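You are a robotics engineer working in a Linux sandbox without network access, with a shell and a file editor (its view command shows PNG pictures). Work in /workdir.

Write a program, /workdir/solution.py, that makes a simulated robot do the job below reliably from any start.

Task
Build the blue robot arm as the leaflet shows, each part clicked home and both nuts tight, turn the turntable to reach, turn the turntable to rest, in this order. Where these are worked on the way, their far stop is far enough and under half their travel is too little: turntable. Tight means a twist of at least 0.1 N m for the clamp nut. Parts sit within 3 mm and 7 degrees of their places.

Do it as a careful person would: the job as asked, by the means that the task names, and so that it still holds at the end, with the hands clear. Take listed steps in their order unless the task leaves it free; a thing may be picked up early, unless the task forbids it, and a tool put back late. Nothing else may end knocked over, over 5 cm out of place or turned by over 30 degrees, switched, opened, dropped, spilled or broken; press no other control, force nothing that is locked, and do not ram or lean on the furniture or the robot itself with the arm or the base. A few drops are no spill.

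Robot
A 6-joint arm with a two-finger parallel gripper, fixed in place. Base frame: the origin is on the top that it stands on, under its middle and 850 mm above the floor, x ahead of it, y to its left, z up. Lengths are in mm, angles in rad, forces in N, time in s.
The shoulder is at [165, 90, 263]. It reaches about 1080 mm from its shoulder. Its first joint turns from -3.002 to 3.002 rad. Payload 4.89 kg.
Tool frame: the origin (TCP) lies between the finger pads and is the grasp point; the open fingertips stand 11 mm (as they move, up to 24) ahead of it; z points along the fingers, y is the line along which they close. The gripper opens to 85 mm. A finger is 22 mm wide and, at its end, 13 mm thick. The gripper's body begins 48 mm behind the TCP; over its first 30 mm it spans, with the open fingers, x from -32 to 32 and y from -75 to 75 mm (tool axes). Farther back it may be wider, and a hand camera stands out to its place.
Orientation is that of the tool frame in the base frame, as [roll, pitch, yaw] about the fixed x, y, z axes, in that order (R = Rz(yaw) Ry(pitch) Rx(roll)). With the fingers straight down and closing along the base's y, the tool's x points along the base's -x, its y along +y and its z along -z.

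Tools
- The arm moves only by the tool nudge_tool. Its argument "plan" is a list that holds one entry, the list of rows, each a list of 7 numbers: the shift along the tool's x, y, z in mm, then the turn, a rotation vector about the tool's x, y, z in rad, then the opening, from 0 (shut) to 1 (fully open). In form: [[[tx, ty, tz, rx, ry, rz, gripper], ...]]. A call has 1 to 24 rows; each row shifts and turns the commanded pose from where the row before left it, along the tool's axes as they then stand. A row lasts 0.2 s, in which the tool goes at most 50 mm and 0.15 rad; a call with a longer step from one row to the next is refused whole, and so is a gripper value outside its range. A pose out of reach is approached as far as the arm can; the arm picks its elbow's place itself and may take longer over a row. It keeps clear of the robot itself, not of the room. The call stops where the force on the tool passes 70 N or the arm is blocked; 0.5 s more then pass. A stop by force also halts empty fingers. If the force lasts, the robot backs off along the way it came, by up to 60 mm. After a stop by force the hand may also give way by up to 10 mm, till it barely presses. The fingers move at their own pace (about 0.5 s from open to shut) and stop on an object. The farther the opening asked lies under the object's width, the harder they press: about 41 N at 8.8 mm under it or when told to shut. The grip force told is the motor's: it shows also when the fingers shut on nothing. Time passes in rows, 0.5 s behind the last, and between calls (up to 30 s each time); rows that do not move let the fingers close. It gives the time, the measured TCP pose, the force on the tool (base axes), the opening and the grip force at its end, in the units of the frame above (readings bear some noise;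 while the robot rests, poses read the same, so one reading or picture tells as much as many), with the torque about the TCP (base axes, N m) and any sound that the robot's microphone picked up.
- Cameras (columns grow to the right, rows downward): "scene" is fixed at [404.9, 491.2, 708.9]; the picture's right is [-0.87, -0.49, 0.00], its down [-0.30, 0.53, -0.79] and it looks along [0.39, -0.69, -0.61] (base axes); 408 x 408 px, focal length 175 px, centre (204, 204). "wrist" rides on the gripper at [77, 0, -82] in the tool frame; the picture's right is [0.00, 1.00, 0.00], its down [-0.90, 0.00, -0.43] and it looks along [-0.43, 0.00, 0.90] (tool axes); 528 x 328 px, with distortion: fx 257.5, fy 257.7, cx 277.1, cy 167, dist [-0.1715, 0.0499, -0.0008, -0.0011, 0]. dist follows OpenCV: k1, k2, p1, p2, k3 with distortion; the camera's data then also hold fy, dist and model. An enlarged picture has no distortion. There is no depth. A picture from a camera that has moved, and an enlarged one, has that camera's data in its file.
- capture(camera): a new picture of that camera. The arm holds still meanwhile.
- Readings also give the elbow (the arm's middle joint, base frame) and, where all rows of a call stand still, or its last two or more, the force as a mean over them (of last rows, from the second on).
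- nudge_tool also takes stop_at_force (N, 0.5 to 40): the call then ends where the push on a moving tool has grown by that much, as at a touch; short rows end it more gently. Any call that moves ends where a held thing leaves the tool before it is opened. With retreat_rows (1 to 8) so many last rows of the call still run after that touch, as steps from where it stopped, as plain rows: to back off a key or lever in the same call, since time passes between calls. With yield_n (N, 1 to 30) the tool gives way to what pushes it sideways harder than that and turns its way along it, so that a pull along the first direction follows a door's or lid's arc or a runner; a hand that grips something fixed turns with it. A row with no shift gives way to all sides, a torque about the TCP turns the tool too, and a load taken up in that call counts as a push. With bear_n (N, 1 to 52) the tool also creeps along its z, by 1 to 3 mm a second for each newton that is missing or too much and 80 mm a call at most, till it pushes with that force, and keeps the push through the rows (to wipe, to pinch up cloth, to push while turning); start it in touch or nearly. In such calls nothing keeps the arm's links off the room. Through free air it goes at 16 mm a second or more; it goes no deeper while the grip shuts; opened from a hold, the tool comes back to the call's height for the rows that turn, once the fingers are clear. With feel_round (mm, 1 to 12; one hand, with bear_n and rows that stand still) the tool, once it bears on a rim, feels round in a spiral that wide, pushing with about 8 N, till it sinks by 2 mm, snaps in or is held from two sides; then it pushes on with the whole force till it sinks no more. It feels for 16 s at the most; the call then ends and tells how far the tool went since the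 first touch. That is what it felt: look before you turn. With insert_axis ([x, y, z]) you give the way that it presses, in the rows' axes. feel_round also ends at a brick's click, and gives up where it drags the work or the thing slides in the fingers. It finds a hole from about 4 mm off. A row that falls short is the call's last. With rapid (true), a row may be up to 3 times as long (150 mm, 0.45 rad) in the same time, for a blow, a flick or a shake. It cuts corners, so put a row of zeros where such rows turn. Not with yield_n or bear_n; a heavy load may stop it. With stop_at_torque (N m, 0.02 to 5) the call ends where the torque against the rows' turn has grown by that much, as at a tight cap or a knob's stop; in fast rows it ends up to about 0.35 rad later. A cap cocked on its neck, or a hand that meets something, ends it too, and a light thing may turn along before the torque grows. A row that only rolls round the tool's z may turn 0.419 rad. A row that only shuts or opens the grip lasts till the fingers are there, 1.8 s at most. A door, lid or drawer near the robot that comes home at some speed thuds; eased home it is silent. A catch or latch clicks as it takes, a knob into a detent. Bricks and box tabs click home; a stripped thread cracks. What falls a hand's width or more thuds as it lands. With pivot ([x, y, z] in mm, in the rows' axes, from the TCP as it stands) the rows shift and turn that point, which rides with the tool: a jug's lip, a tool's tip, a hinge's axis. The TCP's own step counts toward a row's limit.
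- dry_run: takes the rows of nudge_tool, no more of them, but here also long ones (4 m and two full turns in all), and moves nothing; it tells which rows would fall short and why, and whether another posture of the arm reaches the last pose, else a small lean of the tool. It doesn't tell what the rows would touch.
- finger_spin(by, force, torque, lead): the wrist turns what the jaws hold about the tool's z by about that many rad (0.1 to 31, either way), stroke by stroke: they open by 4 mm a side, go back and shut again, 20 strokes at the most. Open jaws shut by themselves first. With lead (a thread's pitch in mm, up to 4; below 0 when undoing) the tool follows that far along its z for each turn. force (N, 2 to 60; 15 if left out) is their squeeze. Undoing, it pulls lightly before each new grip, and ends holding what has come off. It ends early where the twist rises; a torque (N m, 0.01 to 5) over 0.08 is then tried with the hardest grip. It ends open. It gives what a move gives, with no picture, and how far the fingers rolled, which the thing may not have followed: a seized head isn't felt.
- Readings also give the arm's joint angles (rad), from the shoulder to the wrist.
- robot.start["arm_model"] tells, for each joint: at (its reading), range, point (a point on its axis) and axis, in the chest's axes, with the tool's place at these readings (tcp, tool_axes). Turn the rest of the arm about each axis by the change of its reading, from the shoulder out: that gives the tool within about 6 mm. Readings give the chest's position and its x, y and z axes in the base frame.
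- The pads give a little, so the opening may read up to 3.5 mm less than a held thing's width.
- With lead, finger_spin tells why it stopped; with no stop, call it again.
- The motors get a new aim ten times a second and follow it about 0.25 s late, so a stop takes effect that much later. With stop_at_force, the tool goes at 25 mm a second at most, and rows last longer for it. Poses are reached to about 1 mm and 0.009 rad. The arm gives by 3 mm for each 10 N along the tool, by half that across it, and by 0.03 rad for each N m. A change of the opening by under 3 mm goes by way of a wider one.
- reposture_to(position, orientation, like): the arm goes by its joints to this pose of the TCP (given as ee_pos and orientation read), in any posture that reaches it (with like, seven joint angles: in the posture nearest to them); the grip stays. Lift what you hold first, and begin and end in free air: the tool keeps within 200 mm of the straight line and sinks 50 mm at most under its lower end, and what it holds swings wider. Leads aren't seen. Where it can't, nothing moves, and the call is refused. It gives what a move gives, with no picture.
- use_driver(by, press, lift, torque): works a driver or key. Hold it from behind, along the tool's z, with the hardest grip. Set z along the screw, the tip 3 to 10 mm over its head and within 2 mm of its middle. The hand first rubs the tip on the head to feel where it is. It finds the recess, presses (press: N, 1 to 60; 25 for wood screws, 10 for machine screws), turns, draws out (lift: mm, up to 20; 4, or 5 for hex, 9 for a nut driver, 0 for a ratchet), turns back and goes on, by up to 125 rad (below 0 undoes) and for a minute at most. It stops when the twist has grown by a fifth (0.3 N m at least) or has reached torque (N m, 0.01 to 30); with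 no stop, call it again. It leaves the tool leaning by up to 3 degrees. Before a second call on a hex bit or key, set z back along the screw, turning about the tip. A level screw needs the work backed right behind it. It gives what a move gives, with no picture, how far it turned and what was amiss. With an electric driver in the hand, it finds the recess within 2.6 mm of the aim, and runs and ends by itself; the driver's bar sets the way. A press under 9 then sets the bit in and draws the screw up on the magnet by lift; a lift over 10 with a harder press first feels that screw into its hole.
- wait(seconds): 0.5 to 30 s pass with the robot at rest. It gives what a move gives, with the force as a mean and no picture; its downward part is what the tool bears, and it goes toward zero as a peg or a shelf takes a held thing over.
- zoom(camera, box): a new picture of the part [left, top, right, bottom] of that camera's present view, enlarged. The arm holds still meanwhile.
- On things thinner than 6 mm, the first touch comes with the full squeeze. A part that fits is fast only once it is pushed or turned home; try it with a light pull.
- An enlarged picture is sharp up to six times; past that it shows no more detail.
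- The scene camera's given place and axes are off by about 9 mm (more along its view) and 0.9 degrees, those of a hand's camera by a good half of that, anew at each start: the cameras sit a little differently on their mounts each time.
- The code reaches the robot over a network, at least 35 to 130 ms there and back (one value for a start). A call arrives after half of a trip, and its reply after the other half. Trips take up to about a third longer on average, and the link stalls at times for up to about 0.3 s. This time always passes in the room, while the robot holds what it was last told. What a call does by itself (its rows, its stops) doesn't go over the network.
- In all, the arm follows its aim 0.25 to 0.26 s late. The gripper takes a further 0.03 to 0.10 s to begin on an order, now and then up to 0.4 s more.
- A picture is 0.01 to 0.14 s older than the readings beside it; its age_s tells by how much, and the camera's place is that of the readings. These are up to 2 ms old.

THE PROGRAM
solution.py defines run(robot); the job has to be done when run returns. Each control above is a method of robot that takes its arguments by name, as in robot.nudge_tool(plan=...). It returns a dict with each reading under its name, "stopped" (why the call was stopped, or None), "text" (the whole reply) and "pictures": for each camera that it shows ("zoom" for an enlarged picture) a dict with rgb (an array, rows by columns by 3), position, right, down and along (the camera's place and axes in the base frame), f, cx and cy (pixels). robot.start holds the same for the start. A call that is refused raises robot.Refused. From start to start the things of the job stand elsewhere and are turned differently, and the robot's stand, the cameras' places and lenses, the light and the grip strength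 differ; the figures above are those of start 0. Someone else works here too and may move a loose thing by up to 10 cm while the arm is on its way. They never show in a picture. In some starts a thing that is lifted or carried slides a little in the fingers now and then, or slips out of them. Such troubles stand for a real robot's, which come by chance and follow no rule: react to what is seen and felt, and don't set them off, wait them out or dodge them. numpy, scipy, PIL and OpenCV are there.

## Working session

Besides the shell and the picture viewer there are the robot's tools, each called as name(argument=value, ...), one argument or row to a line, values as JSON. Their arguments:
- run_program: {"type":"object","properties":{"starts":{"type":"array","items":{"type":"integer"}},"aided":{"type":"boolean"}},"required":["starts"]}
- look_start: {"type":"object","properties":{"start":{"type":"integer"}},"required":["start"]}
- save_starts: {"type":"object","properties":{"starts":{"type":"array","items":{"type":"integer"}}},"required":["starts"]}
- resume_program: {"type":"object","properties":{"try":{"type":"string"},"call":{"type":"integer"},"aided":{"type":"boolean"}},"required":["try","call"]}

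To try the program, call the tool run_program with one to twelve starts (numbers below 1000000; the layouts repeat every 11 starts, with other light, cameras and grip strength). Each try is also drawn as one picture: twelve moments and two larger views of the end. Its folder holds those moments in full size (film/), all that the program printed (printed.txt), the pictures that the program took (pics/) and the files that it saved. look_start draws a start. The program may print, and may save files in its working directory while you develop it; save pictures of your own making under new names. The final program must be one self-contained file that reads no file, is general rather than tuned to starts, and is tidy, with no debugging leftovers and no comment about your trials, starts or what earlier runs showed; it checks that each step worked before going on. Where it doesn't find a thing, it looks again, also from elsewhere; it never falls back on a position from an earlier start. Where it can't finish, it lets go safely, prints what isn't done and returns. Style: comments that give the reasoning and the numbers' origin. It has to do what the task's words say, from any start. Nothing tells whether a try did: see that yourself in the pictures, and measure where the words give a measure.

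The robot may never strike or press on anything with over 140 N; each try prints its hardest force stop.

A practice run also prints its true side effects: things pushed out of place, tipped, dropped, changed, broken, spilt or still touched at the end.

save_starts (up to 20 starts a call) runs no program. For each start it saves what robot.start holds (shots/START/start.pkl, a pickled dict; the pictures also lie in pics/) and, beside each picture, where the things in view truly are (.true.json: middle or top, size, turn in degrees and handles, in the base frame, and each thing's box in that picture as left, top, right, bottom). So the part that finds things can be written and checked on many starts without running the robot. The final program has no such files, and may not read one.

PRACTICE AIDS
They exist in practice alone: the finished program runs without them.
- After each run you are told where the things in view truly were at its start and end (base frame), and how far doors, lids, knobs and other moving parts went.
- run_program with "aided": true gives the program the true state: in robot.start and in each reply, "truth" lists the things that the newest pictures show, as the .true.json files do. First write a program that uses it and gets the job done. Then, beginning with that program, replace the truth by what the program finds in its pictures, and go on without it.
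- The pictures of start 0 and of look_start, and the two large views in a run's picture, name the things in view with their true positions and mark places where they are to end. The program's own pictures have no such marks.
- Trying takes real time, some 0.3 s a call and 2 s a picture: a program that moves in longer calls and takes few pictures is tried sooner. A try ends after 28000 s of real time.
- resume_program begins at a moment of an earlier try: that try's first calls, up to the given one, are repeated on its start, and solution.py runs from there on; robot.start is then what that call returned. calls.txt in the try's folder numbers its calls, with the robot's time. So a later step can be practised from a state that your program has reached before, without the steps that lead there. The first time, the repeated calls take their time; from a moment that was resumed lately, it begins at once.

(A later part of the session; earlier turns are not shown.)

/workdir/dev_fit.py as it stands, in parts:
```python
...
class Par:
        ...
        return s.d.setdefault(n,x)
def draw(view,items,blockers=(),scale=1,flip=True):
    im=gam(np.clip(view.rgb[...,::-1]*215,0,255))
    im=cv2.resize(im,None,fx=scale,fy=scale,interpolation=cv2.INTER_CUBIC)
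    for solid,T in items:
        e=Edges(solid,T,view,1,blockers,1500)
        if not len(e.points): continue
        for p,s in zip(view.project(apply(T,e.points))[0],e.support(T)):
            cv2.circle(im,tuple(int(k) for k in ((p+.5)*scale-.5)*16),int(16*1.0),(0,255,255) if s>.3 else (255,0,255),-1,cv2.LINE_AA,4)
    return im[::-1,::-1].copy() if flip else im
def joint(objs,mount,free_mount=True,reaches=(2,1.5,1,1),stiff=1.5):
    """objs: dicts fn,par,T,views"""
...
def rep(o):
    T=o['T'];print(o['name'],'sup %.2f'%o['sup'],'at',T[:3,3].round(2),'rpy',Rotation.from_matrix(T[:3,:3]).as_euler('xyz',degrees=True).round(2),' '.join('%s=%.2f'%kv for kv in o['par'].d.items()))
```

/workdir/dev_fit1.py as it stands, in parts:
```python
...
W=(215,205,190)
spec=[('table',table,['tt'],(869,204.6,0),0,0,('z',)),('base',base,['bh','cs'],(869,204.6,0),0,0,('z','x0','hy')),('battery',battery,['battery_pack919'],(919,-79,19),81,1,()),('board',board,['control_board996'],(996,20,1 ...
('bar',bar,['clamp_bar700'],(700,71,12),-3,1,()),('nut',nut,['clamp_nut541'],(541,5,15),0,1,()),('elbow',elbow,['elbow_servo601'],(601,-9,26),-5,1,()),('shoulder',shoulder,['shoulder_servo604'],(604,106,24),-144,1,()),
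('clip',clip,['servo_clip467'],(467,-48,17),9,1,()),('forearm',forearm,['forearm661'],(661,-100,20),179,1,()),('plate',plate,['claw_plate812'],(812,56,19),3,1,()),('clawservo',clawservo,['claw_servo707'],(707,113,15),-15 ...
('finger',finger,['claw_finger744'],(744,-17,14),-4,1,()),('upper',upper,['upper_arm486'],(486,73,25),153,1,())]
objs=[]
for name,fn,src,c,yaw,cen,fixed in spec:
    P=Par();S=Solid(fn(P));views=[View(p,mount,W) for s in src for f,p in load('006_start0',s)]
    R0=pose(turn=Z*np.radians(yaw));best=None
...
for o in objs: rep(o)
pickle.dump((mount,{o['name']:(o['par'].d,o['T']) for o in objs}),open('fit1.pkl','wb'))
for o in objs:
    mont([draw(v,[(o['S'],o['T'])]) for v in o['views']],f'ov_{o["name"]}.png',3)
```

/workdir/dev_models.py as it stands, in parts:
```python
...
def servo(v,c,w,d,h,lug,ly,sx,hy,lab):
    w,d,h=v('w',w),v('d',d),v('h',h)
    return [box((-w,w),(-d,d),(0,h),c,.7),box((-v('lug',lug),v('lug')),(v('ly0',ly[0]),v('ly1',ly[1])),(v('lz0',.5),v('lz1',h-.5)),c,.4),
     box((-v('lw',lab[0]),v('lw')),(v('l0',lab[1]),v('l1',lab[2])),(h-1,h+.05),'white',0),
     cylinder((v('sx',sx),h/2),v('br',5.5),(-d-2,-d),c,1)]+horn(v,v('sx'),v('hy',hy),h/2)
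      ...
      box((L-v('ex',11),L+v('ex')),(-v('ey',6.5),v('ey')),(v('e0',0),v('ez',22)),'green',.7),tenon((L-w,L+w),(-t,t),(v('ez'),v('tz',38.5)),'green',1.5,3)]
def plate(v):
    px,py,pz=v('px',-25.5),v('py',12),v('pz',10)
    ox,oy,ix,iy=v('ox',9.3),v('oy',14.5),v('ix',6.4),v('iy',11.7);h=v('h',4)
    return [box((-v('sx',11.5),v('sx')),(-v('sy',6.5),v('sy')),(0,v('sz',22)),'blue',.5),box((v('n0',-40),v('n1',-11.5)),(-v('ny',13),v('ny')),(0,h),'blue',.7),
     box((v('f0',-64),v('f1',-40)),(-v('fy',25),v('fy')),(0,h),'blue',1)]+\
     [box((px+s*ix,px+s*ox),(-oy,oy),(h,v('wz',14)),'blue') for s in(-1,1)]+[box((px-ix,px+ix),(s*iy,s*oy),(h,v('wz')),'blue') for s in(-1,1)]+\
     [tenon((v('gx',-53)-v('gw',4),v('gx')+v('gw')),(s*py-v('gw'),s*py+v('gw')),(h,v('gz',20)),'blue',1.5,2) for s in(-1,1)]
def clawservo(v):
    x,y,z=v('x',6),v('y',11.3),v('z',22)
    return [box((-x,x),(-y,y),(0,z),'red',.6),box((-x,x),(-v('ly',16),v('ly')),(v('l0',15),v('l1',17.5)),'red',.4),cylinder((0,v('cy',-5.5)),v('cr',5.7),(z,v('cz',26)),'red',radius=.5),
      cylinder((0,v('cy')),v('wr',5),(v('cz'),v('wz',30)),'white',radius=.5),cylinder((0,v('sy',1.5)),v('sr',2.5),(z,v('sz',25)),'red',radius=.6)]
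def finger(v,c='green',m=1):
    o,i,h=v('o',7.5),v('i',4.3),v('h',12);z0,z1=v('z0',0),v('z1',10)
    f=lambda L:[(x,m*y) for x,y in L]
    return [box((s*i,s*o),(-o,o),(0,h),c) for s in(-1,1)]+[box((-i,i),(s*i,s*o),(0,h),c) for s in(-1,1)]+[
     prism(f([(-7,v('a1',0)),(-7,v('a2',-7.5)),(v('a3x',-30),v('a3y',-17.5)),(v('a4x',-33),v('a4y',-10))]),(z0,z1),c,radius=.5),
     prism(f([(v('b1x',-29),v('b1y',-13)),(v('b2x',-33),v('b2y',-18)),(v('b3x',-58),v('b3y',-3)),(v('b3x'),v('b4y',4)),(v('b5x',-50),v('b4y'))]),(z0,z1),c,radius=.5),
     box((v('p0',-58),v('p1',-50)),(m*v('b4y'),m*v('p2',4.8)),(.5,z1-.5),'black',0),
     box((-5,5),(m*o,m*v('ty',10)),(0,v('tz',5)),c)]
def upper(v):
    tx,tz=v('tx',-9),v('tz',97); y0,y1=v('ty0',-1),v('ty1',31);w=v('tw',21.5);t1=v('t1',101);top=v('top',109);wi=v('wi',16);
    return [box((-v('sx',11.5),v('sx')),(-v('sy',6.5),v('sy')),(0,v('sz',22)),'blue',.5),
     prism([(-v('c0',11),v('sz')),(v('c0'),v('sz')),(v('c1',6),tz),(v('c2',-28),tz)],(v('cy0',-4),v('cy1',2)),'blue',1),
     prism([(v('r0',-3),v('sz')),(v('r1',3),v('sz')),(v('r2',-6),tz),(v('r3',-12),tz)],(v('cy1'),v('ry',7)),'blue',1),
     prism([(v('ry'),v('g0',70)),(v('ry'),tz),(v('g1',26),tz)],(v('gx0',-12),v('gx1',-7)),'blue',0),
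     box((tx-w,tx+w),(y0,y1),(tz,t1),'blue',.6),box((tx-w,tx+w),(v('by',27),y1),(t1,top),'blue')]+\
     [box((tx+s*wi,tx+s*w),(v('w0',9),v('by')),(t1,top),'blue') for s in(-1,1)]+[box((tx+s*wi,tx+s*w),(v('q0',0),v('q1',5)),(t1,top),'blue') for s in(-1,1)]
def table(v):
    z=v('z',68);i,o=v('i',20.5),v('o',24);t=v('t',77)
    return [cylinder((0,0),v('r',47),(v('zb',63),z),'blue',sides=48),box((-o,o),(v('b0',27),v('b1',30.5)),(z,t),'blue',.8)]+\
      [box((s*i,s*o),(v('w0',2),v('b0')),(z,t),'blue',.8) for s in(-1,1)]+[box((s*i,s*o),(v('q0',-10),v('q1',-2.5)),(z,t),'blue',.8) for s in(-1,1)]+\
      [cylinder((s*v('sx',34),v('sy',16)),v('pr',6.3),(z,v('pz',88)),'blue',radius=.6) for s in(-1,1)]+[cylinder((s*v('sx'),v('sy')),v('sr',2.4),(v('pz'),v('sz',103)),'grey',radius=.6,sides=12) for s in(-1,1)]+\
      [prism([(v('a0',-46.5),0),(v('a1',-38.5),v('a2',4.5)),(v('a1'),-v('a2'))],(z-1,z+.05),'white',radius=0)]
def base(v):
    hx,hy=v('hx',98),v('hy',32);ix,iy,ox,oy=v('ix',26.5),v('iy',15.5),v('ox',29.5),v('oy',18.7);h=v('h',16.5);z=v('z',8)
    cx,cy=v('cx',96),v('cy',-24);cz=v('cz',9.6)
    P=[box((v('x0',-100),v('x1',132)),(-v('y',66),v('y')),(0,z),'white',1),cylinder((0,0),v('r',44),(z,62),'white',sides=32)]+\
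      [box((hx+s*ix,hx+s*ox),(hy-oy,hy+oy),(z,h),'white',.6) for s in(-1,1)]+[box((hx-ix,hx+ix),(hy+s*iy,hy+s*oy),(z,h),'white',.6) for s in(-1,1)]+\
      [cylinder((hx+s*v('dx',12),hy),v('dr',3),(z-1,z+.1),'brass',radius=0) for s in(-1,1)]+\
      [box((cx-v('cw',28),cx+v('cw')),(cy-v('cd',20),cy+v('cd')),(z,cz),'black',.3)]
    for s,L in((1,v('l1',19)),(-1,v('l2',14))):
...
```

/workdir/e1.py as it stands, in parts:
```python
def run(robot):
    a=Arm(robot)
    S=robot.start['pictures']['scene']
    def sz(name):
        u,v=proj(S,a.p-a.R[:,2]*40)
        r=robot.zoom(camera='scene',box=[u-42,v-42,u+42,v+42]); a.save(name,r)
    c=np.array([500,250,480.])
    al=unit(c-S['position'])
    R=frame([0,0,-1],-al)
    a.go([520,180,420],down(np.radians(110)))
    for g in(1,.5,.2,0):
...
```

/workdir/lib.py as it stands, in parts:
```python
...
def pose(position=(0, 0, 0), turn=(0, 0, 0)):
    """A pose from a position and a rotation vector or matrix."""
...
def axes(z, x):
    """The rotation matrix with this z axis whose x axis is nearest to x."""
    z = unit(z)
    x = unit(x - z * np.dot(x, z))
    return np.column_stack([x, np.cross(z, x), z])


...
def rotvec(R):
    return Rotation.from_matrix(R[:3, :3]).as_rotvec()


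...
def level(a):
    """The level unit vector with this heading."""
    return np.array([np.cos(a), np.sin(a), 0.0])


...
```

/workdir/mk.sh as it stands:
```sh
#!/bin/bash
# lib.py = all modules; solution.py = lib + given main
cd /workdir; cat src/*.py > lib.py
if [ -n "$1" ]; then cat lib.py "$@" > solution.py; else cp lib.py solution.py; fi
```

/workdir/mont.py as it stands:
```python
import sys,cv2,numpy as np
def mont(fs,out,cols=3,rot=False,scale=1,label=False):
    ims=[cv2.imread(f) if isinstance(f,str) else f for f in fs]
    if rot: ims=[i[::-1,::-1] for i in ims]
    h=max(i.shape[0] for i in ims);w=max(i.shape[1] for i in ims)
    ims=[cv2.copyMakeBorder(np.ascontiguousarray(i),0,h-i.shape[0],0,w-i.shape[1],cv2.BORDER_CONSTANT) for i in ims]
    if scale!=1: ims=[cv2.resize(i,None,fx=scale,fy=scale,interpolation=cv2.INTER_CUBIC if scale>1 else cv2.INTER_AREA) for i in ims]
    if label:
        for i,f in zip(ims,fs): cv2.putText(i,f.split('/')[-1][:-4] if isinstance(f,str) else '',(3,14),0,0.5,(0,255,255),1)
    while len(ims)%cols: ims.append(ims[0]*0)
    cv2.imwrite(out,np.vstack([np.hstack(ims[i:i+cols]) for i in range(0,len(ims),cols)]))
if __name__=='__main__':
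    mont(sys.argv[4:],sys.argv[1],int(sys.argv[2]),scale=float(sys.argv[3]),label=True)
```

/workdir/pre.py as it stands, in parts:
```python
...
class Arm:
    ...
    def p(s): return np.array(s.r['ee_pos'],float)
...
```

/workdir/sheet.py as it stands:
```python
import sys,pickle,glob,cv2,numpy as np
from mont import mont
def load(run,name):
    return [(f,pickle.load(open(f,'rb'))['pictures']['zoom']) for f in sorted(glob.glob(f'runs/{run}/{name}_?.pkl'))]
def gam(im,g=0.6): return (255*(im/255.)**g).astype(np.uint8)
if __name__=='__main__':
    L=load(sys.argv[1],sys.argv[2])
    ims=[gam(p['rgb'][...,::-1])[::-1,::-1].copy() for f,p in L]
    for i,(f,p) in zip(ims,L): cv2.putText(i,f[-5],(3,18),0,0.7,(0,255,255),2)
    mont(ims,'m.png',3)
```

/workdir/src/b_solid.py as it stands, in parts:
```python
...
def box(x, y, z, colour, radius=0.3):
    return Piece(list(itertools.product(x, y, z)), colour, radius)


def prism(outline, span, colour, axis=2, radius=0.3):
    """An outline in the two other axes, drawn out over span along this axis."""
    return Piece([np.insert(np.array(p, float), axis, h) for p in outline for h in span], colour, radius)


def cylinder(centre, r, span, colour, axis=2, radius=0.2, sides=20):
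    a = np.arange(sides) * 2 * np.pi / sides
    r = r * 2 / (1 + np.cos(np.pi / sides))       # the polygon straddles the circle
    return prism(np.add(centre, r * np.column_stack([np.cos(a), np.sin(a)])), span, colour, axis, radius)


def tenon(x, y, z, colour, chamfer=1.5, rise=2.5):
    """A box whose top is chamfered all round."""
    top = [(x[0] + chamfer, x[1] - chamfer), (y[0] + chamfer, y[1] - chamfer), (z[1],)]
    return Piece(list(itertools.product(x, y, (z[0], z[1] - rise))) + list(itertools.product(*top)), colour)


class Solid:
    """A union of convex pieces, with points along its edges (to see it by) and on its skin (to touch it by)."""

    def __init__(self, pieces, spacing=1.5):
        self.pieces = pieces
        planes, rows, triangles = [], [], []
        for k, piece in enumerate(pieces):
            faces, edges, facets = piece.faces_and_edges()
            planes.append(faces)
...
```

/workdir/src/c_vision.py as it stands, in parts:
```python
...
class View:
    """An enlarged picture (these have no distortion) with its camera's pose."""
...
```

run_program(
  starts=[0],
  aided=true,
)

```text
start 0: the program ran to its end; ended at 44 s after 44 calls; force stops 0; side effects: none; picture: runs/007_start0/film.png
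truly, at the start (base frame, mm): robot arm base middle [885.0, 205.0, 31.0], turned 0.0 degrees; clamp bar middle [700.0, 71.0, 12.0], turned -3.0 degrees; control board middle [996.0, 20.0, 10.0], turned -62.0 degrees; battery pack middle [919.0, -79.0, 19.0], turned 81.0 degrees; shoulder servo middle [604.0, 106.0, 24.0], turned -144.0 degrees; clamp nut middle [1074.0, -26.0, 7.0], turned -64.0 degrees; clamp nut middle [541.0, 5.0, 15.0], turned 59.0 degrees; upper arm middle [486.0, 73.0, 25.0], turned 153.0 degrees; elbow servo middle [601.0, -9.0, 26.0], turned -5.0 degrees; servo clip middle [467.0, -48.0, 17.0], turned 9.0 degrees; forearm middle [661.0, -100.0, 20.0], turned 179.0 degrees; claw plate middle [812.0, 56.0, 19.0], turned 3.0 degrees; claw servo middle [707.0, 113.0, 15.0], turned -156.0 degrees; claw finger middle [809.0, -78.0, 14.0], turned 131.0 degrees; claw finger middle [744.0, -17.0, 14.0], turned -4.0 degrees; turntable middle [869.0, 208.0, 68.0], turned to 0.0 degrees (shut 0.0, open 120.0)
truly, at the end (base frame, mm): robot arm base middle [885.0, 205.0, 31.0], turned 0.0 degrees; clamp bar middle [700.0, 71.0, 12.0], turned -3.0 degrees; control board middle [996.0, 20.0, 10.0], turned -62.0 degrees; shoulder servo middle [604.0, 106.0, 24.0], turned -144.0 degrees; upper arm middle [486.0, 73.0, 25.0], turned 153.0 degrees; elbow servo middle [601.0, -9.0, 26.0], turned -5.0 degrees; servo clip middle [467.0, -48.0, 17.0], turned 9.0 degrees; claw finger middle [744.0, -17.0, 14.0], turned -4.0 degrees; turntable middle [869.0, 208.0, 68.0], turned to 0.0 degrees (shut 0.0, open 120.0); robot arm leaflet middle [642.0, 400.0, 133.0], turned -4.0 degrees; fourth-lowest-row fourth-from-left drawer middle [620.0, 619.0, 217.0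], slid to 0.0 (shut 0.0, open 118.0); fourth-lowest-row fifth-from-left drawer middle [680.0, 619.0, 217.0], slid to 0.0 (shut 0.0, open 118.0); fifth-lowest-row fourth-from-left drawer middle [620.0, 619.0, 262.0], slid to 0.0 (shut 0.0, open 118.0); fifth-lowest-row fifth-from-left drawer middle [680.0, 619.0, 262.0], slid to 0.0 (shut 0.0, open 118.0); third-lowest-row centre-left drawer middle [590.0, 618.0, 161.0], slid to 0.0 (shut 0.0, open 118.0); fourth-lowest-row third-from-left drawer middle [561.0, 619.0, 217.0], slid to 0.0 (shut 0.0, open 118.0)
truly, parts that move: turntable turns from 0 (shut) to 120 (open) degrees: 0 at the start, 0 to 0 on the way, 0 at the end; fourth-lowest-row fourth-from-left drawer slides from 0 (shut) to 118 (open) mm: 0 at the start, 0 to 0 on the way, 0 at the end; fourth-lowest-row fifth-from-left drawer slides from 0 (shut) to 118 (open) mm: 0 at the start, 0 to 0 on the way, 0 at the end; fifth-lowest-row fourth-from-left drawer slides from 0 (shut) to 118 (open) mm: 0 at the start, 0 to 0 on the way, 0 at the end; fifth-lowest-row fifth-from-left drawer slides from 0 (shut) to 118 (open) mm: 0 at the start, 0 to 0 on the way, 0 at the end; third-lowest-row centre-left drawer slides from 0 (shut) to 118 (open) mm: 0 at the start, 0 to 0 on the way, 0 at the end; fourth-lowest-row third-from-left drawer slides from 0 (shut) to 118 (open) mm: 0 at the start, 0 to 0 on the way, 0 at the end
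1 85.2 5.2 [519.1, 178.8, 419.0] 0.1
0.5 42.7 6.7 [519.2, 178.7, 419.0] 0.1
0.2 16.8 8.1 [519.2, 178.7, 418.9] 0.0
0 0.0 9.4 [519.2, 178.7, 418.9] 32.8
[521.0, 180.8, 421.6] [3.14, -0.002, -2.792] 14.0
[521.0, 180.8, 421.6] [3.14, -0.002, -2.792] 15.0
[521.0, 180.8, 421.6] [3.14, -0.002, -2.792] 16.1
[521.0, 180.8, 421.6] [3.14, -0.002, -2.792] 17.1
[520.7, 180.4, 420.6] [3.14, -0.002, -2.792] 17.9
[520.9, 180.6, 418.9] [3.14, -0.002, -2.792] 18.8
[520.9, 180.6, 417.7] [3.14, -0.002, -2.792] 19.6
[520.8, 180.6, 416.8] [3.14, -0.002, -2.792] 20.4
time: 20.4
ee_pos: [520.8, 180.6, 416.8]
orientation: [3.14, -0.002, -2.792]
wrist_force: [0.6, 0.6, -0.2]
ft_torque: [0.02, 0.01, 0.02]
width: 43.3
grasp_force: 0.1
joint angles: [0.099, -0.033, 0.0, 1.677, 1.642, 1.569, -0.25]
elbow: [43.3, 9.7, 689.5]
joints allow a turn about the tool's z of: [3.316, -2.793]
chest position: [-0.1, -0.1, 262.9]
chest axes: [[1.0, 0.0, 0.0], [0.0, 1.0, 0.0], [0.0, 0.0, 1.0]]
[-12.83864312  -2.51409672  11.21932776]
[-2.92727528  1.33649115  0.16299492]
[ 0.85100591 -0.3        -0.92335566]
[-1.07046656  0.9         0.09694106]
[ 0.16722773 -1.03277227 -0.73700508]
[-0.4         0.32953344  1.59694106]
[ 1.1         0.49500631 -1.996078  ]
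[-0.2453954   0.04754239  1.21932776]
```

```bash
cd /workdir; python3 -c "
from mont import *
from sheet import gam
d='runs/007_start0/'
ims=[gam(cv2.imread(d+f+'_zoom.png'),.5) for f in ['gs10','gs5','gt','gw10','gw5','gw0']]+[cv2.imread(d+f+'_zoom.png')[::-1,::-1] for f in ['above','step8','base_6']]
mont(ims,'m.png',3)"
```

```text
(no output)
```

View /workdir/m.png

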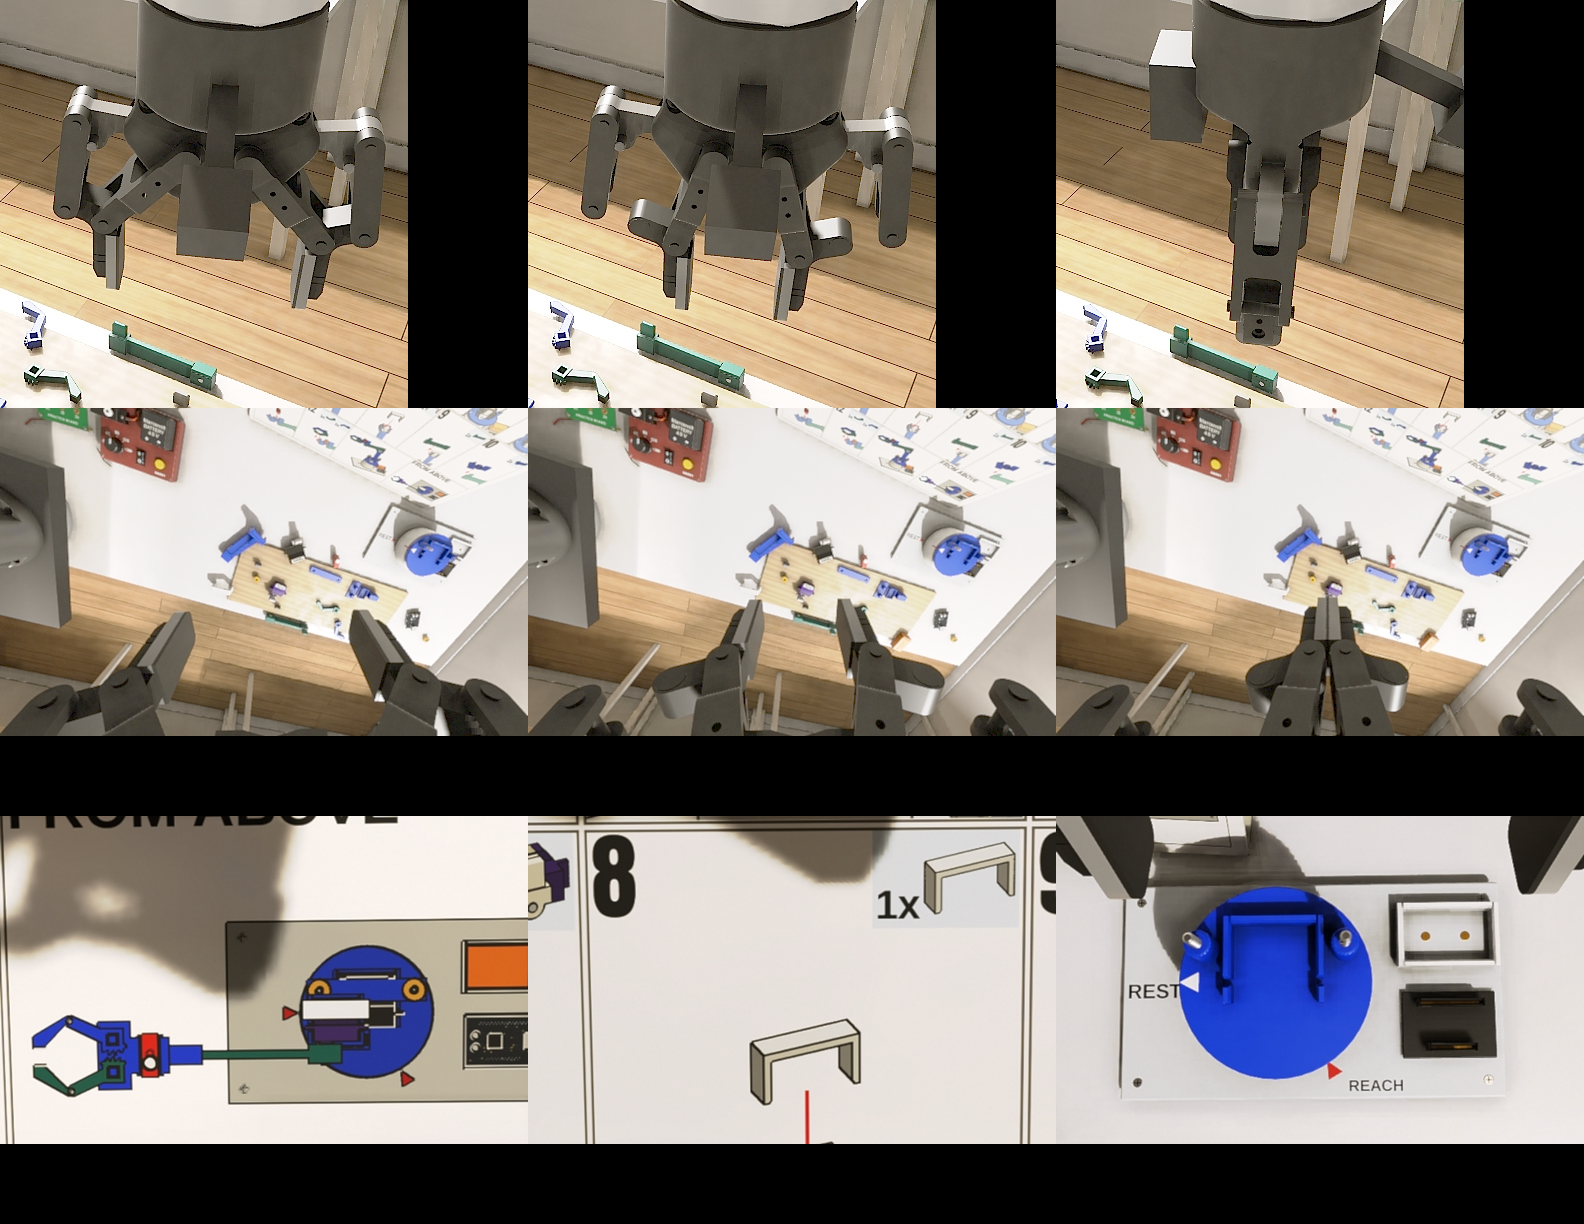

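```bash
cd /workdir; python3 - <<'E'
s=open('src/b_solid.py').read()
s=s.replace('''class Solid:''','''def wall(axis, inner, outer, span, z, colour, lead=(1.3, 2.0)):
    """A pocket's wall between inner and outer along this level axis, its inner top edge cut off as a lead-in."""
    step = np.sign(outer - inner) * lead[0]
    section = [(inner, z[0]), (outer, z[0]), (outer, z[1]), (inner + step, z[1]), (inner, z[1] - lead[1])]
    return prism(section, span, colour, 1 - axis, radius=0.2)


class Solid:''')
open('src/b_solid.py','w').write(s)
s=open('dev_models.py').read()
s+='''
def plate(v):
    px,py=v('px',-26),v('py',12)
    ox,oy,ix,iy=v('ox',9.5),v('oy',15),v('ix',6.4),v('iy',11.8);h=v('h',4.5);L=(v('l0',1.3),v('l1',2));wz=v('wz',13)
    return [box((-v('sx',12),v('sx')),(-v('sy',7),v('sy')),(0,v('sz',22)),'blue',.5),box((v('n0',-40),v('n1',-12)),(-v('ny',13),v('ny')),(0,h),'blue',.7),
     box((v('f0',-64),v('f1',-40)),(-v('fy',25),v('fy')),(0,h),'blue',1)]+\\
     [wall(0,px+s*ix,px+s*ox,(-oy,oy),(h,wz),'blue',L) for s in(-1,1)]+[wall(1,s*iy,s*oy,(px-ix,px+ix),(h,wz),'blue',L) for s in(-1,1)]+\\
     [tenon((v('gx',-53)-v('gw',4),v('gx')+v('gw')),(s*py-v('gw'),s*py+v('gw')),(h,v('gz',20)),'blue',v('ch',1.5),v('ri',2)) for s in(-1,1)]
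def table(v):
    z=v('z',68.5);i,o=v('i',20.3),v('o',24);t=v('t',78.8);L=(v('l0',1.3),v('l1',2))
    return [cylinder((0,0),v('r',47.7),(v('zb',63),z),'blue',sides=48),wall(1,v('b0',27.3),v('b1',31),(-i,i),(z,t),'blue',L)]+\\
      [wall(0,s*i,s*o,(v('w0',1),v('b1')),(z,t),'blue',L) for s in(-1,1)]+[wall(0,s*i,s*o,(v('q0',-11),v('q1',-2.3)),(z,t),'blue',L) for s in(-1,1)]+\\
      [cylinder((s*v('sx',34),v('sy',16)),v('pr',6.5),(z,v('pz',88.5)),'blue',radius=.6) for s in(-1,1)]+[cylinder((s*v('sx'),v('sy')),v('sr',2.5),(v('pz'),v('sz',103)),'grey',radius=.6,sides=12) for s in(-1,1)]+\\
      [prism([(v('a0',-47.5),0),(v('a1',-38),v('a2',5)),(v('a1'),-v('a2'))],(z-1,z+.05),'white',radius=0)]
def base(v):
    hx,hy=v('hx',98),v('hy',32);ix,iy,ox,oy=v('ix',26.4),v('iy',15.4),v('ox',29.8),v('oy',18.8);h=v('h',18);z=v('z',8.5)
    cx,cy=v('cx',97),v('cy',-22);cz=v('cz',10.5);L=(v('l0',1.3),v('l1',2))
    P=[box((v('x0',-100),v('x1',132)),(-v('y',66),v('y')),(0,z),'white',1),cylinder((0,0),v('r',47.5),(z,62),'white',sides=32)]+\\
      [wall(0,hx+s*ix,hx+s*ox,(hy-oy,hy+oy),(z,h),'white',L) for s in(-1,1)]+[wall(1,hy+s*iy,hy+s*oy,(hx-ix,hx+ix),(z,h),'white',L) for s in(-1,1)]+\\
      [cylinder((hx+s*v('dx',12),hy),v('dr',2.8),(z-1,z+.1),'brass',radius=0) for s in(-1,1)]+\\
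      [box((cx-v('cw',29),cx+v('cw')),(cy-v('cd',20),cy+v('cd')),(z,cz),'black',.3)]
    for s,L in((1,v('m1',19)),(-1,v('m2',14))):
        y=v('rcy',-22)+s*v('ry',13); P.append(box((v('rx',97.5)-L,v('rx')+L),(y-v('rw',2.3),y+v('rw')),(cz,v('rz',19.5)),'black',.3))
    for x in(v('s0',-90),v('s1',122)):
        for s in(-1,1): P.append(cylinder((x,s*v('sy',56)),v('sr',3),(z-1,z+.4),'grey',radius=0,sides=12))
    return P
def upper(v):
    tx,tz=v('tx',-11.5),v('tz',96); y0,y1=v('ty0',-4),v('ty1',32.3);w=v('tw',20);t1=v('t1',101);top=v('top',109);wi=v('wi',16);L=(1.3,2);by=v('by',28.6)
    return [box((-v('sx',12),v('sx')),(-v('sy',7),v('sy')),(0,v('sz',22)),'blue',.5),
     prism([(-v('c0',12),v('sz')),(v('c0'),v('sz')),(v('c1',3.5),tz),(v('c2',-26.5),tz)],(v('cy0',-4),v('cy1',4)),'blue',1),
     prism([(v('r0',-3),v('sz')),(v('r1',3),v('sz')),(v('r2',-8.5),tz),(v('r3',-14.5),tz)],(v('cy1'),v('ry',9)),'blue',1),
     prism([(v('ry'),v('g0',70)),(v('ry'),tz),(v('g1',28),tz)],(v('gx0',-14.5),v('gx1',-8.5)),'blue',0),
     box((tx-w,tx+w),(y0,y1),(tz,t1),'blue',.6),wall(1,by,y1,(tx-wi,tx+wi),(t1,top),'blue')]+\\
     [wall(0,tx+s*wi,tx+s*w,(v('w0',9.8),y1),(t1,top),'blue') for s in(-1,1)]+[wall(0,tx+s*wi,tx+s*w,(v('q0',-1),v('q1',7)),(t1,top),'blue') for s in(-1,1)]
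def horn(v,x,y,z):
    w,t=v('tenw',8),v('tent',3); zs=v('zs',z+9.5)
    return [tenon((x-w,x+w),(y-t,y+t),(zs,zs+17.4),'white',1.5,2.5),
      box((x-v('hw',11),x+v('hw')),(y-v('ht',4),y+v('ht')),(z+v('hb',0),zs),'white',.7),
      cylinder((x,z),v('hr',7),(y-v('ht'),y+v('ht')),'white',1)]
def shoulder(v): return servo(v,'black',20,18.5,20.5,27,(-10,-7.5),-10,-27.8,(15,9.7,18))
def elbow(v): return servo(v,'purple',15.7,14.8,17,23,(-6.2,-3.8),-8,-24.2,(12,6.5,14.5))
def pads(v,w):
    tip=v('tip',11)+np.sqrt(57.5**2-(w/2-5.7)**2)-44
    return [box((-v('x',11),v('x')),(s*(w/2+v('in',0)),s*(w/2+v('t',7.5))),(tip-37.5,tip),'black',0.2) for s in(-1,1)]
'''
open('dev_models.py','w').write(s)
E
./mk.sh; cat > dev_fit2.py <<'E'
from dev_fit import *
mount,old=pickle.load(open('fit1.pkl','rb'))
W=(215,205,190)
src=dict(table=['tt'],base=['bh','cs'],battery=['battery_pack919'],board=['control_board996'],bar=['clamp_bar700'],nut=['clamp_nut541'],elbow=['elbow_servo601'],shoulder=['shoulder_servo604'],clip=['servo_clip467'],forearm=['forearm661'],plate=['claw_plate812'],clawservo=['claw_servo707'],finger=['claw_finger744'],upper=['upper_arm486'])
objs=[]
for n,ss in src.items():
    views=[View(p,mount,W) for s in ss for f,p in load('006_start0',s)]
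    if n in('table','base'): views+=[View(p,mount,W) for f,p in load('007_start0','base')]
    P=Par(old[n][0] if n not in('table','base','plate','upper','shoulder','elbow') else None)
    T=old[n][1]
    if n in('table','base'): T=pose((868.5,204.7,0))
    objs.append(dict(name=n,fn=globals()[n],par=P,T=T,views=views,fixed={'table':('z',),'base':('z','hx','hy')}.get(n,())))
    objs[-1]['S']=Solid(objs[-1]['fn'](P))
objs[1]['blockers']=lambda:[(objs[0]['S'],objs[0]['T'])]
mount=joint(objs,mount,True,(2,1.5,1,1,1,.8),stiff=.7)
print(mount[:3,3],rotvec(mount))
np.set_printoptions(suppress=True)
for o in objs: rep(o)
pickle.dump((mount,{o['name']:(o['par'].d,o['T']) for o in objs}),open('fit2.pkl','wb'))
for o in objs:
    mont([draw(v,[(o['S'],o['T'])]) for v in o['views']],f'ov_{o["name"]}.png',3)
ims=[]
for g in(10,5,2,0):
    r=pickle.load(open(f'runs/007_start0/gw{g}.pkl','rb'));p=r['pictures']['zoom'];tool=pose(r['ee_pos'],Rotation.from_euler('xyz',r['orientation']).as_matrix())
    v=View(p,mount,W,tool);print(v.told.round(4))
    ims.append(draw(v,[(Solid(pads(Par(),max(r['width'],.2))),np.eye(4))],scale=3,flip=False)[480:900,400:1250])
mont(ims,'m.png',2)
E
time python3 dev_fit2.py
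```

```text
[ 0.84415729  2.011028   -2.75464491] [-0.00467844  0.00990216  0.01039704]
table sup 0.67 at [868.43 204.69   0.05] rpy [0.11 0.12 0.07] z=68.50 i=20.50 o=23.99 t=78.71 l0=1.04 l1=1.98 r=47.67 zb=63.14 b0=27.53 b1=30.98 w0=1.16 q0=-10.81 q1=-2.43 sx=33.98 sy=16.15 pr=6.44 pz=88.41 sr=2.57 sz=102.82 a0=-47.80 a1=-37.79 a2=5.26
base sup 0.50 at [868.68 204.51   0.49] rpy [ 0.27 -0.1   0.07] hx=98.00 hy=32.00 ix=26.76 iy=15.42 ox=30.07 oy=18.80 h=17.32 z=8.50 cx=97.38 cy=-22.03 cz=11.92 l0=-0.83 l1=2.00 x0=-99.65 x1=131.41 y=65.74 r=47.93 dx=12.05 dr=2.70 cw=28.04 cd=19.72 m1=19.35 m2=14.30 rcy=-21.79 ry=12.96 rx=97.70 rw=2.22 rz=20.52 s0=-89.53 s1=121.03 sy=55.40 sr=2.58
battery sup 0.47 at [918.35 -79.25   7.9 ] rpy [ 0.58 -0.47 80.89] x=25.80 y=14.77 z=21.50 b0=19.54 b1=21.99
board sup 0.57 at [995.2   20.89  -0.44] rpy [  0.01  -0.19 -62.07] z1=9.80 x=26.97 y=17.83 z0=9.27 u0=15.15 u1=28.84 uy=5.93 cx=-20.03 cy=4.52 cr=3.21 cz=16.81
bar sup 0.85 at [699.55  70.75   7.96] rpy [ 1.05  0.09 -2.93] x=42.87 y=7.93 z=7.63 hx=34.00 hr=3.12
nut sup 0.52 at [540.47   4.71   7.7 ] rpy [ 0.3  -0.08 24.15] r=8.32 z0=4.00 c=5.33 zb=1.41 h=2.83
elbow sup 0.61 at [601.45  -3.32   7.75] rpy [-0.15  0.01 -4.89] w=15.64 d=14.77 h=17.19 lug=22.81 ly0=-6.18 ly1=-3.86 lz0=1.06 lz1=15.99 lw=12.08 l0=6.43 l1=14.66 sx=-7.93 br=5.72 hy=-24.25 tenw=8.03 tent=3.09 zs=17.70 hw=10.96 ht=3.96 hb=0.14 hr=6.71
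shoulder sup 0.60 at [606.99  95.91   6.55] rpy [  11.94   -8.72 -144.07] w=19.66 d=18.31 h=20.39 lug=26.83 ly0=-9.82 ly1=-7.68 lz0=1.34 lz1=19.18 lw=15.13 l0=9.66 l1=17.98 sx=-10.05 br=4.78 hy=-27.86 tenw=8.11 tent=2.98 zs=21.17 hw=11.13 ht=3.61 hb=0.42 hr=7.62
clip sup 0.79 at [468.88 -47.95   3.85] rpy [ 0.65 -9.64  8.76] x=24.06 y=6.93 z0=22.55 xi=20.51 xo=24.26 zb=0.72
forearm sup 0.60 at [ 611.04 -100.35   -0.31] rpy [ -0.34  -0.18 179.62] L=100.92 tenw=8.01 tent=2.93 sx=11.87 sy=6.83 sz=21.95 by=2.86 b0=0.52 b1=21.97 ex=10.78 ey=6.87 e0=0.69 ez=21.86 tz=39.46
plate sup 0.74 at [837.49  56.68   7.65] rpy [0.14 0.34 3.04] px=-26.07 py=12.00 ox=9.51 oy=14.97 ix=6.42 iy=11.94 h=4.60 l0=1.17 l1=1.52 wz=12.80 sx=11.97 sy=6.98 sz=21.70 n0=-39.62 n1=-12.03 ny=12.98 f0=-63.70 f1=-40.28 fy=24.79 gx=-53.06 gw=4.00 gz=20.00 ch=1.47 ri=2.03
clawservo sup 0.78 at [706.83 112.55  -0.02] rpy [  -0.16    0.01 -155.89] x=5.95 y=11.34 z=21.24 ly=15.96 l0=15.24 l1=17.64 cy=-5.56 cr=5.08 cz=26.03 wr=5.17 wz=29.36 sy=1.40 sr=2.83 sz=24.99
finger sup 0.49 at [768.58 -14.27   7.92] rpy [ 0.42 -0.19 -3.8 ] o=7.91 i=4.20 h=11.87 z0=0.02 z1=10.15 a1=2.83 a2=-7.66 a3x=-30.05 a3y=-18.16 a4x=-33.15 a4y=-10.25 b1x=-30.70 b1y=-14.83 b2x=-32.73 b2y=-17.85 b3x=-58.01 b3y=-3.31 b4y=4.76 b5x=-50.27 p0=-57.83 p1=-49.32 p2=5.88 ty=8.50 tz=5.08
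upper sup 0.65 at [452.21  28.76  11.74] rpy [ 89.92  -0.25 153.07] tx=-11.48 tz=96.08 ty0=-3.83 ty1=32.51 tw=19.86 t1=101.08 top=109.03 wi=16.46 by=28.88 sx=11.89 sy=6.98 sz=21.84 c0=11.91 c1=3.22 c2=-26.74 cy0=-3.81 cy1=3.97 r0=-1.27 r1=2.07 r2=-9.94 r3=-13.05 ry=6.63 g0=70.93 g1=27.88 gx0=-14.75 gx1=-8.63 w0=10.13 q0=-0.94 q1=7.27Traceback (most recent call last):
  File "/workdir/dev_fit2.py", line 24, in <module>
    r=pickle.load(open(f'runs/007_start0/gw{g}.pkl','rb'));p=r['pictures']['zoom'];tool=pose(r['ee_pos'],Rotation.from_euler('xyz',r['orientation']).as_matrix())
                                                                                             ~^^^^^^^^^^
KeyError: 'ee_pos'

real	0m40.812s
user	0m40.473s
sys	0m3.206s
```

View /workdir/m.png

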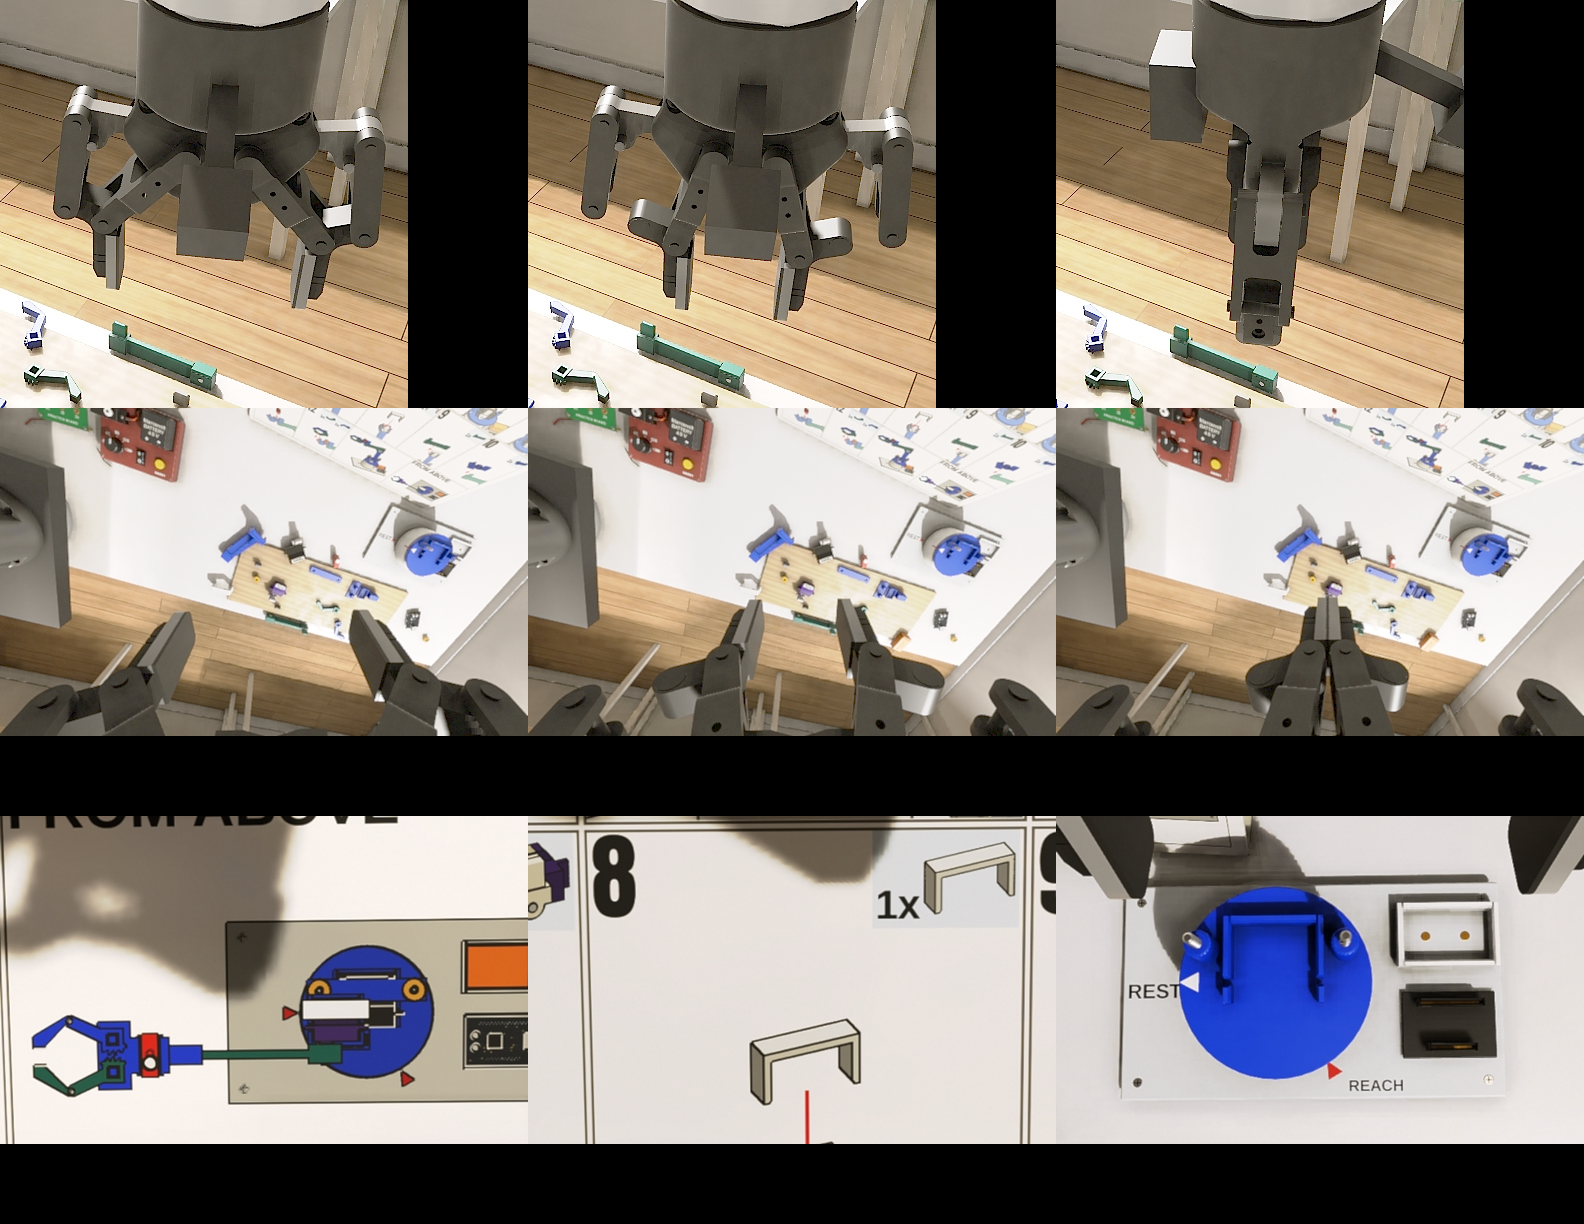

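```bash
cd /workdir; python3 - <<'E'
import pickle
from dev_fit import *
np.set_printoptions(suppress=True,precision=2,linewidth=200)
for s in range(11):
    d=pickle.load(open(f'shots/{s}/start.pkl','rb'));m=d['arm_model'];q=m['at'];P=np.array(m['point']+[m['tcp']])
    er=level(q[0]);et=level(q[0]+np.pi/2);L=np.column_stack([(P-P[0])@er,(P-P[0])@et,P[:,2]])
    tool=pose(d['ee_pos'],Rotation.from_euler('xyz',d['orientation']).as_matrix());p=d['pictures']['wrist']
    C=inv(tool)@pose(p['position'],axes(p['along'],p['right']))
    print(s,d['chest position'],P[0],'%.1f %.1f'%(np.linalg.norm((L[3]-L[1])[[0,2]]),np.linalg.norm((L[4]-L[3])[[0,2]])),L[5,1].round(1),(L[6]-L[5]),L[7]-L[6],C[:3,3],(C[:3,2]*100),np.array(q))
print(m['range'])
mount,old=pickle.load(open('fit2.pkl','rb'));W=(215,205,190)
CAM=pose((77,0,-81.3),axes((-.429,0,.9033),Y))
ims=[]
for g,w in((10,85.2),(5,42.7),(2,16.8),(0,.2)):
    r=pickle.load(open(f'runs/007_start0/gw{g}.pkl','rb'));p=r['pictures']['zoom']
    v=View(p,mount,W);v.told=CAM
    ims.append(draw(v,[(Solid(pads(Par(),w)),np.eye(4))],scale=3,flip=False)[520:900,380:1240])
mont(ims,'m.png',2,scale=.8)
E
```

```text
0 [-0.1, -0.1, 262.9] [60.  0.  0.] 425.0 392.0 134.0 [  99.95   -0.04 -100.  ] [   0.     0.  -142.1] [ 77.    -0.19 -81.3 ] [-42.9    0.04  90.33] [-0.86 -0.05  0.    1.85  1.79  1.57 -0.86]
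1 [0.0, -0.0, 263.0] [60.  0.  0.] 425.0 392.0 134.0 [ 100.06    0.06 -100.  ] [  -0.03   -0.09 -142.1 ] [ 77.4   -0.39 -81.3 ] [-43.08   0.03  90.24] [-1.25  0.06  0.    1.99  2.05  1.57 -1.25]
2 [0.1, 0.1, 263.0] [60.  0.  0.] 425.0 392.0 134.1 [ 100.01    0.03 -100.  ] [   0.    0. -142.] [ 76.8   -0.39 -81.1 ] [-43.15  -0.02  90.21] [-0.81  0.07  0.    1.8   1.87  1.57 -0.81]
3 [-0.0, 0.1, 263.0] [60.  0.  0.] 425.1 391.9 134.0 [ 100.01   -0.04 -100.  ] [   0.1    -0.01 -142.1 ] [ 76.8   0.6 -81.3] [-42.97  -0.13  90.3 ] [-1.51 -0.21  0.    1.98  1.77  1.57 -1.51]
4 [0.1, -0.1, 262.9] [60.  0.  0.] 425.1 392.0 134.0 [  99.98   -0.05 -100.  ] [  -0.1    -0.02 -142.  ] [ 76.8   -0.22 -81.3 ] [-43.01   0.02  90.28] [-0.19 -0.13  0.    1.98  1.85  1.57 -0.19]
5 [-0.1, -0.0, 262.9] [60.  0.  0.] 425.1 392.0 134.0 [100.06  -0.07 -99.9 ] [   0.06   -0.08 -142.  ] [ 77.4   -0.48 -81.3 ] [-43.02   0.16  90.27] [-0.69  0.13  0.    1.67  1.8   1.57 -0.69]
6 [-0.0, 0.0, 263.2] [60.  0.  0.] 425.0 391.9 134.0 [  99.98   -0.11 -100.1 ] [   0.    0. -142.] [ 77.4    0.02 -80.8 ] [-42.98  -0.05  90.29] [-0.07  0.08  0.    1.77  1.84  1.57 -0.07]
7 [-0.1, 0.2, 263.0] [60.  0.  0.] 425.0 392.0 134.0 [  99.97   -0.09 -100.  ] [   0.     0.  -142.1] [ 77.2    0.09 -81.2 ] [-43.05  -0.12  90.26] [-0.22  0.02  0.    1.98  2.    1.57 -0.22]
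8 [0.0, -0.0, 263.1] [60.  0.  0.] 425.0 391.9 134.0 [  99.96    0.   -100.  ] [   0.05   -0.09 -142.1 ] [ 77.4    0.28 -81.  ] [-43.05  -0.13  90.26] [-0.47 -0.21  0.    2.24  2.03  1.57 -0.47]
9 [0.1, 0.1, 263.2] [60.  0.  0.] 425.0 392.0 134.0 [ 100.02    0.1  -100.  ] [   0.     0.  -142.1] [ 76.9   -0.48 -81.4 ] [-42.92   0.16  90.32] [-0.4   0.03  0.    1.98  2.01  1.57 -0.4 ]
10 [0.1, 0.0, 263.1] [60.  0.  0.] 425.0 392.0 134.1 [ 100.02    0.01 -100.  ] [   0.    0. -142.] [ 77.2   -0.29 -80.9 ] [-43.02   0.15  90.27] [0.64 0.14 0.   1.74 1.88 1.57 0.64]
[[-2.96706, 2.96706], [-1.65806, 1.95477], [0.0, 0.0], [0.03491, 2.86234], [-1.15192, 4.76475], [-2.96706, 2.96706], [-3.05433, 3.05433]]
```

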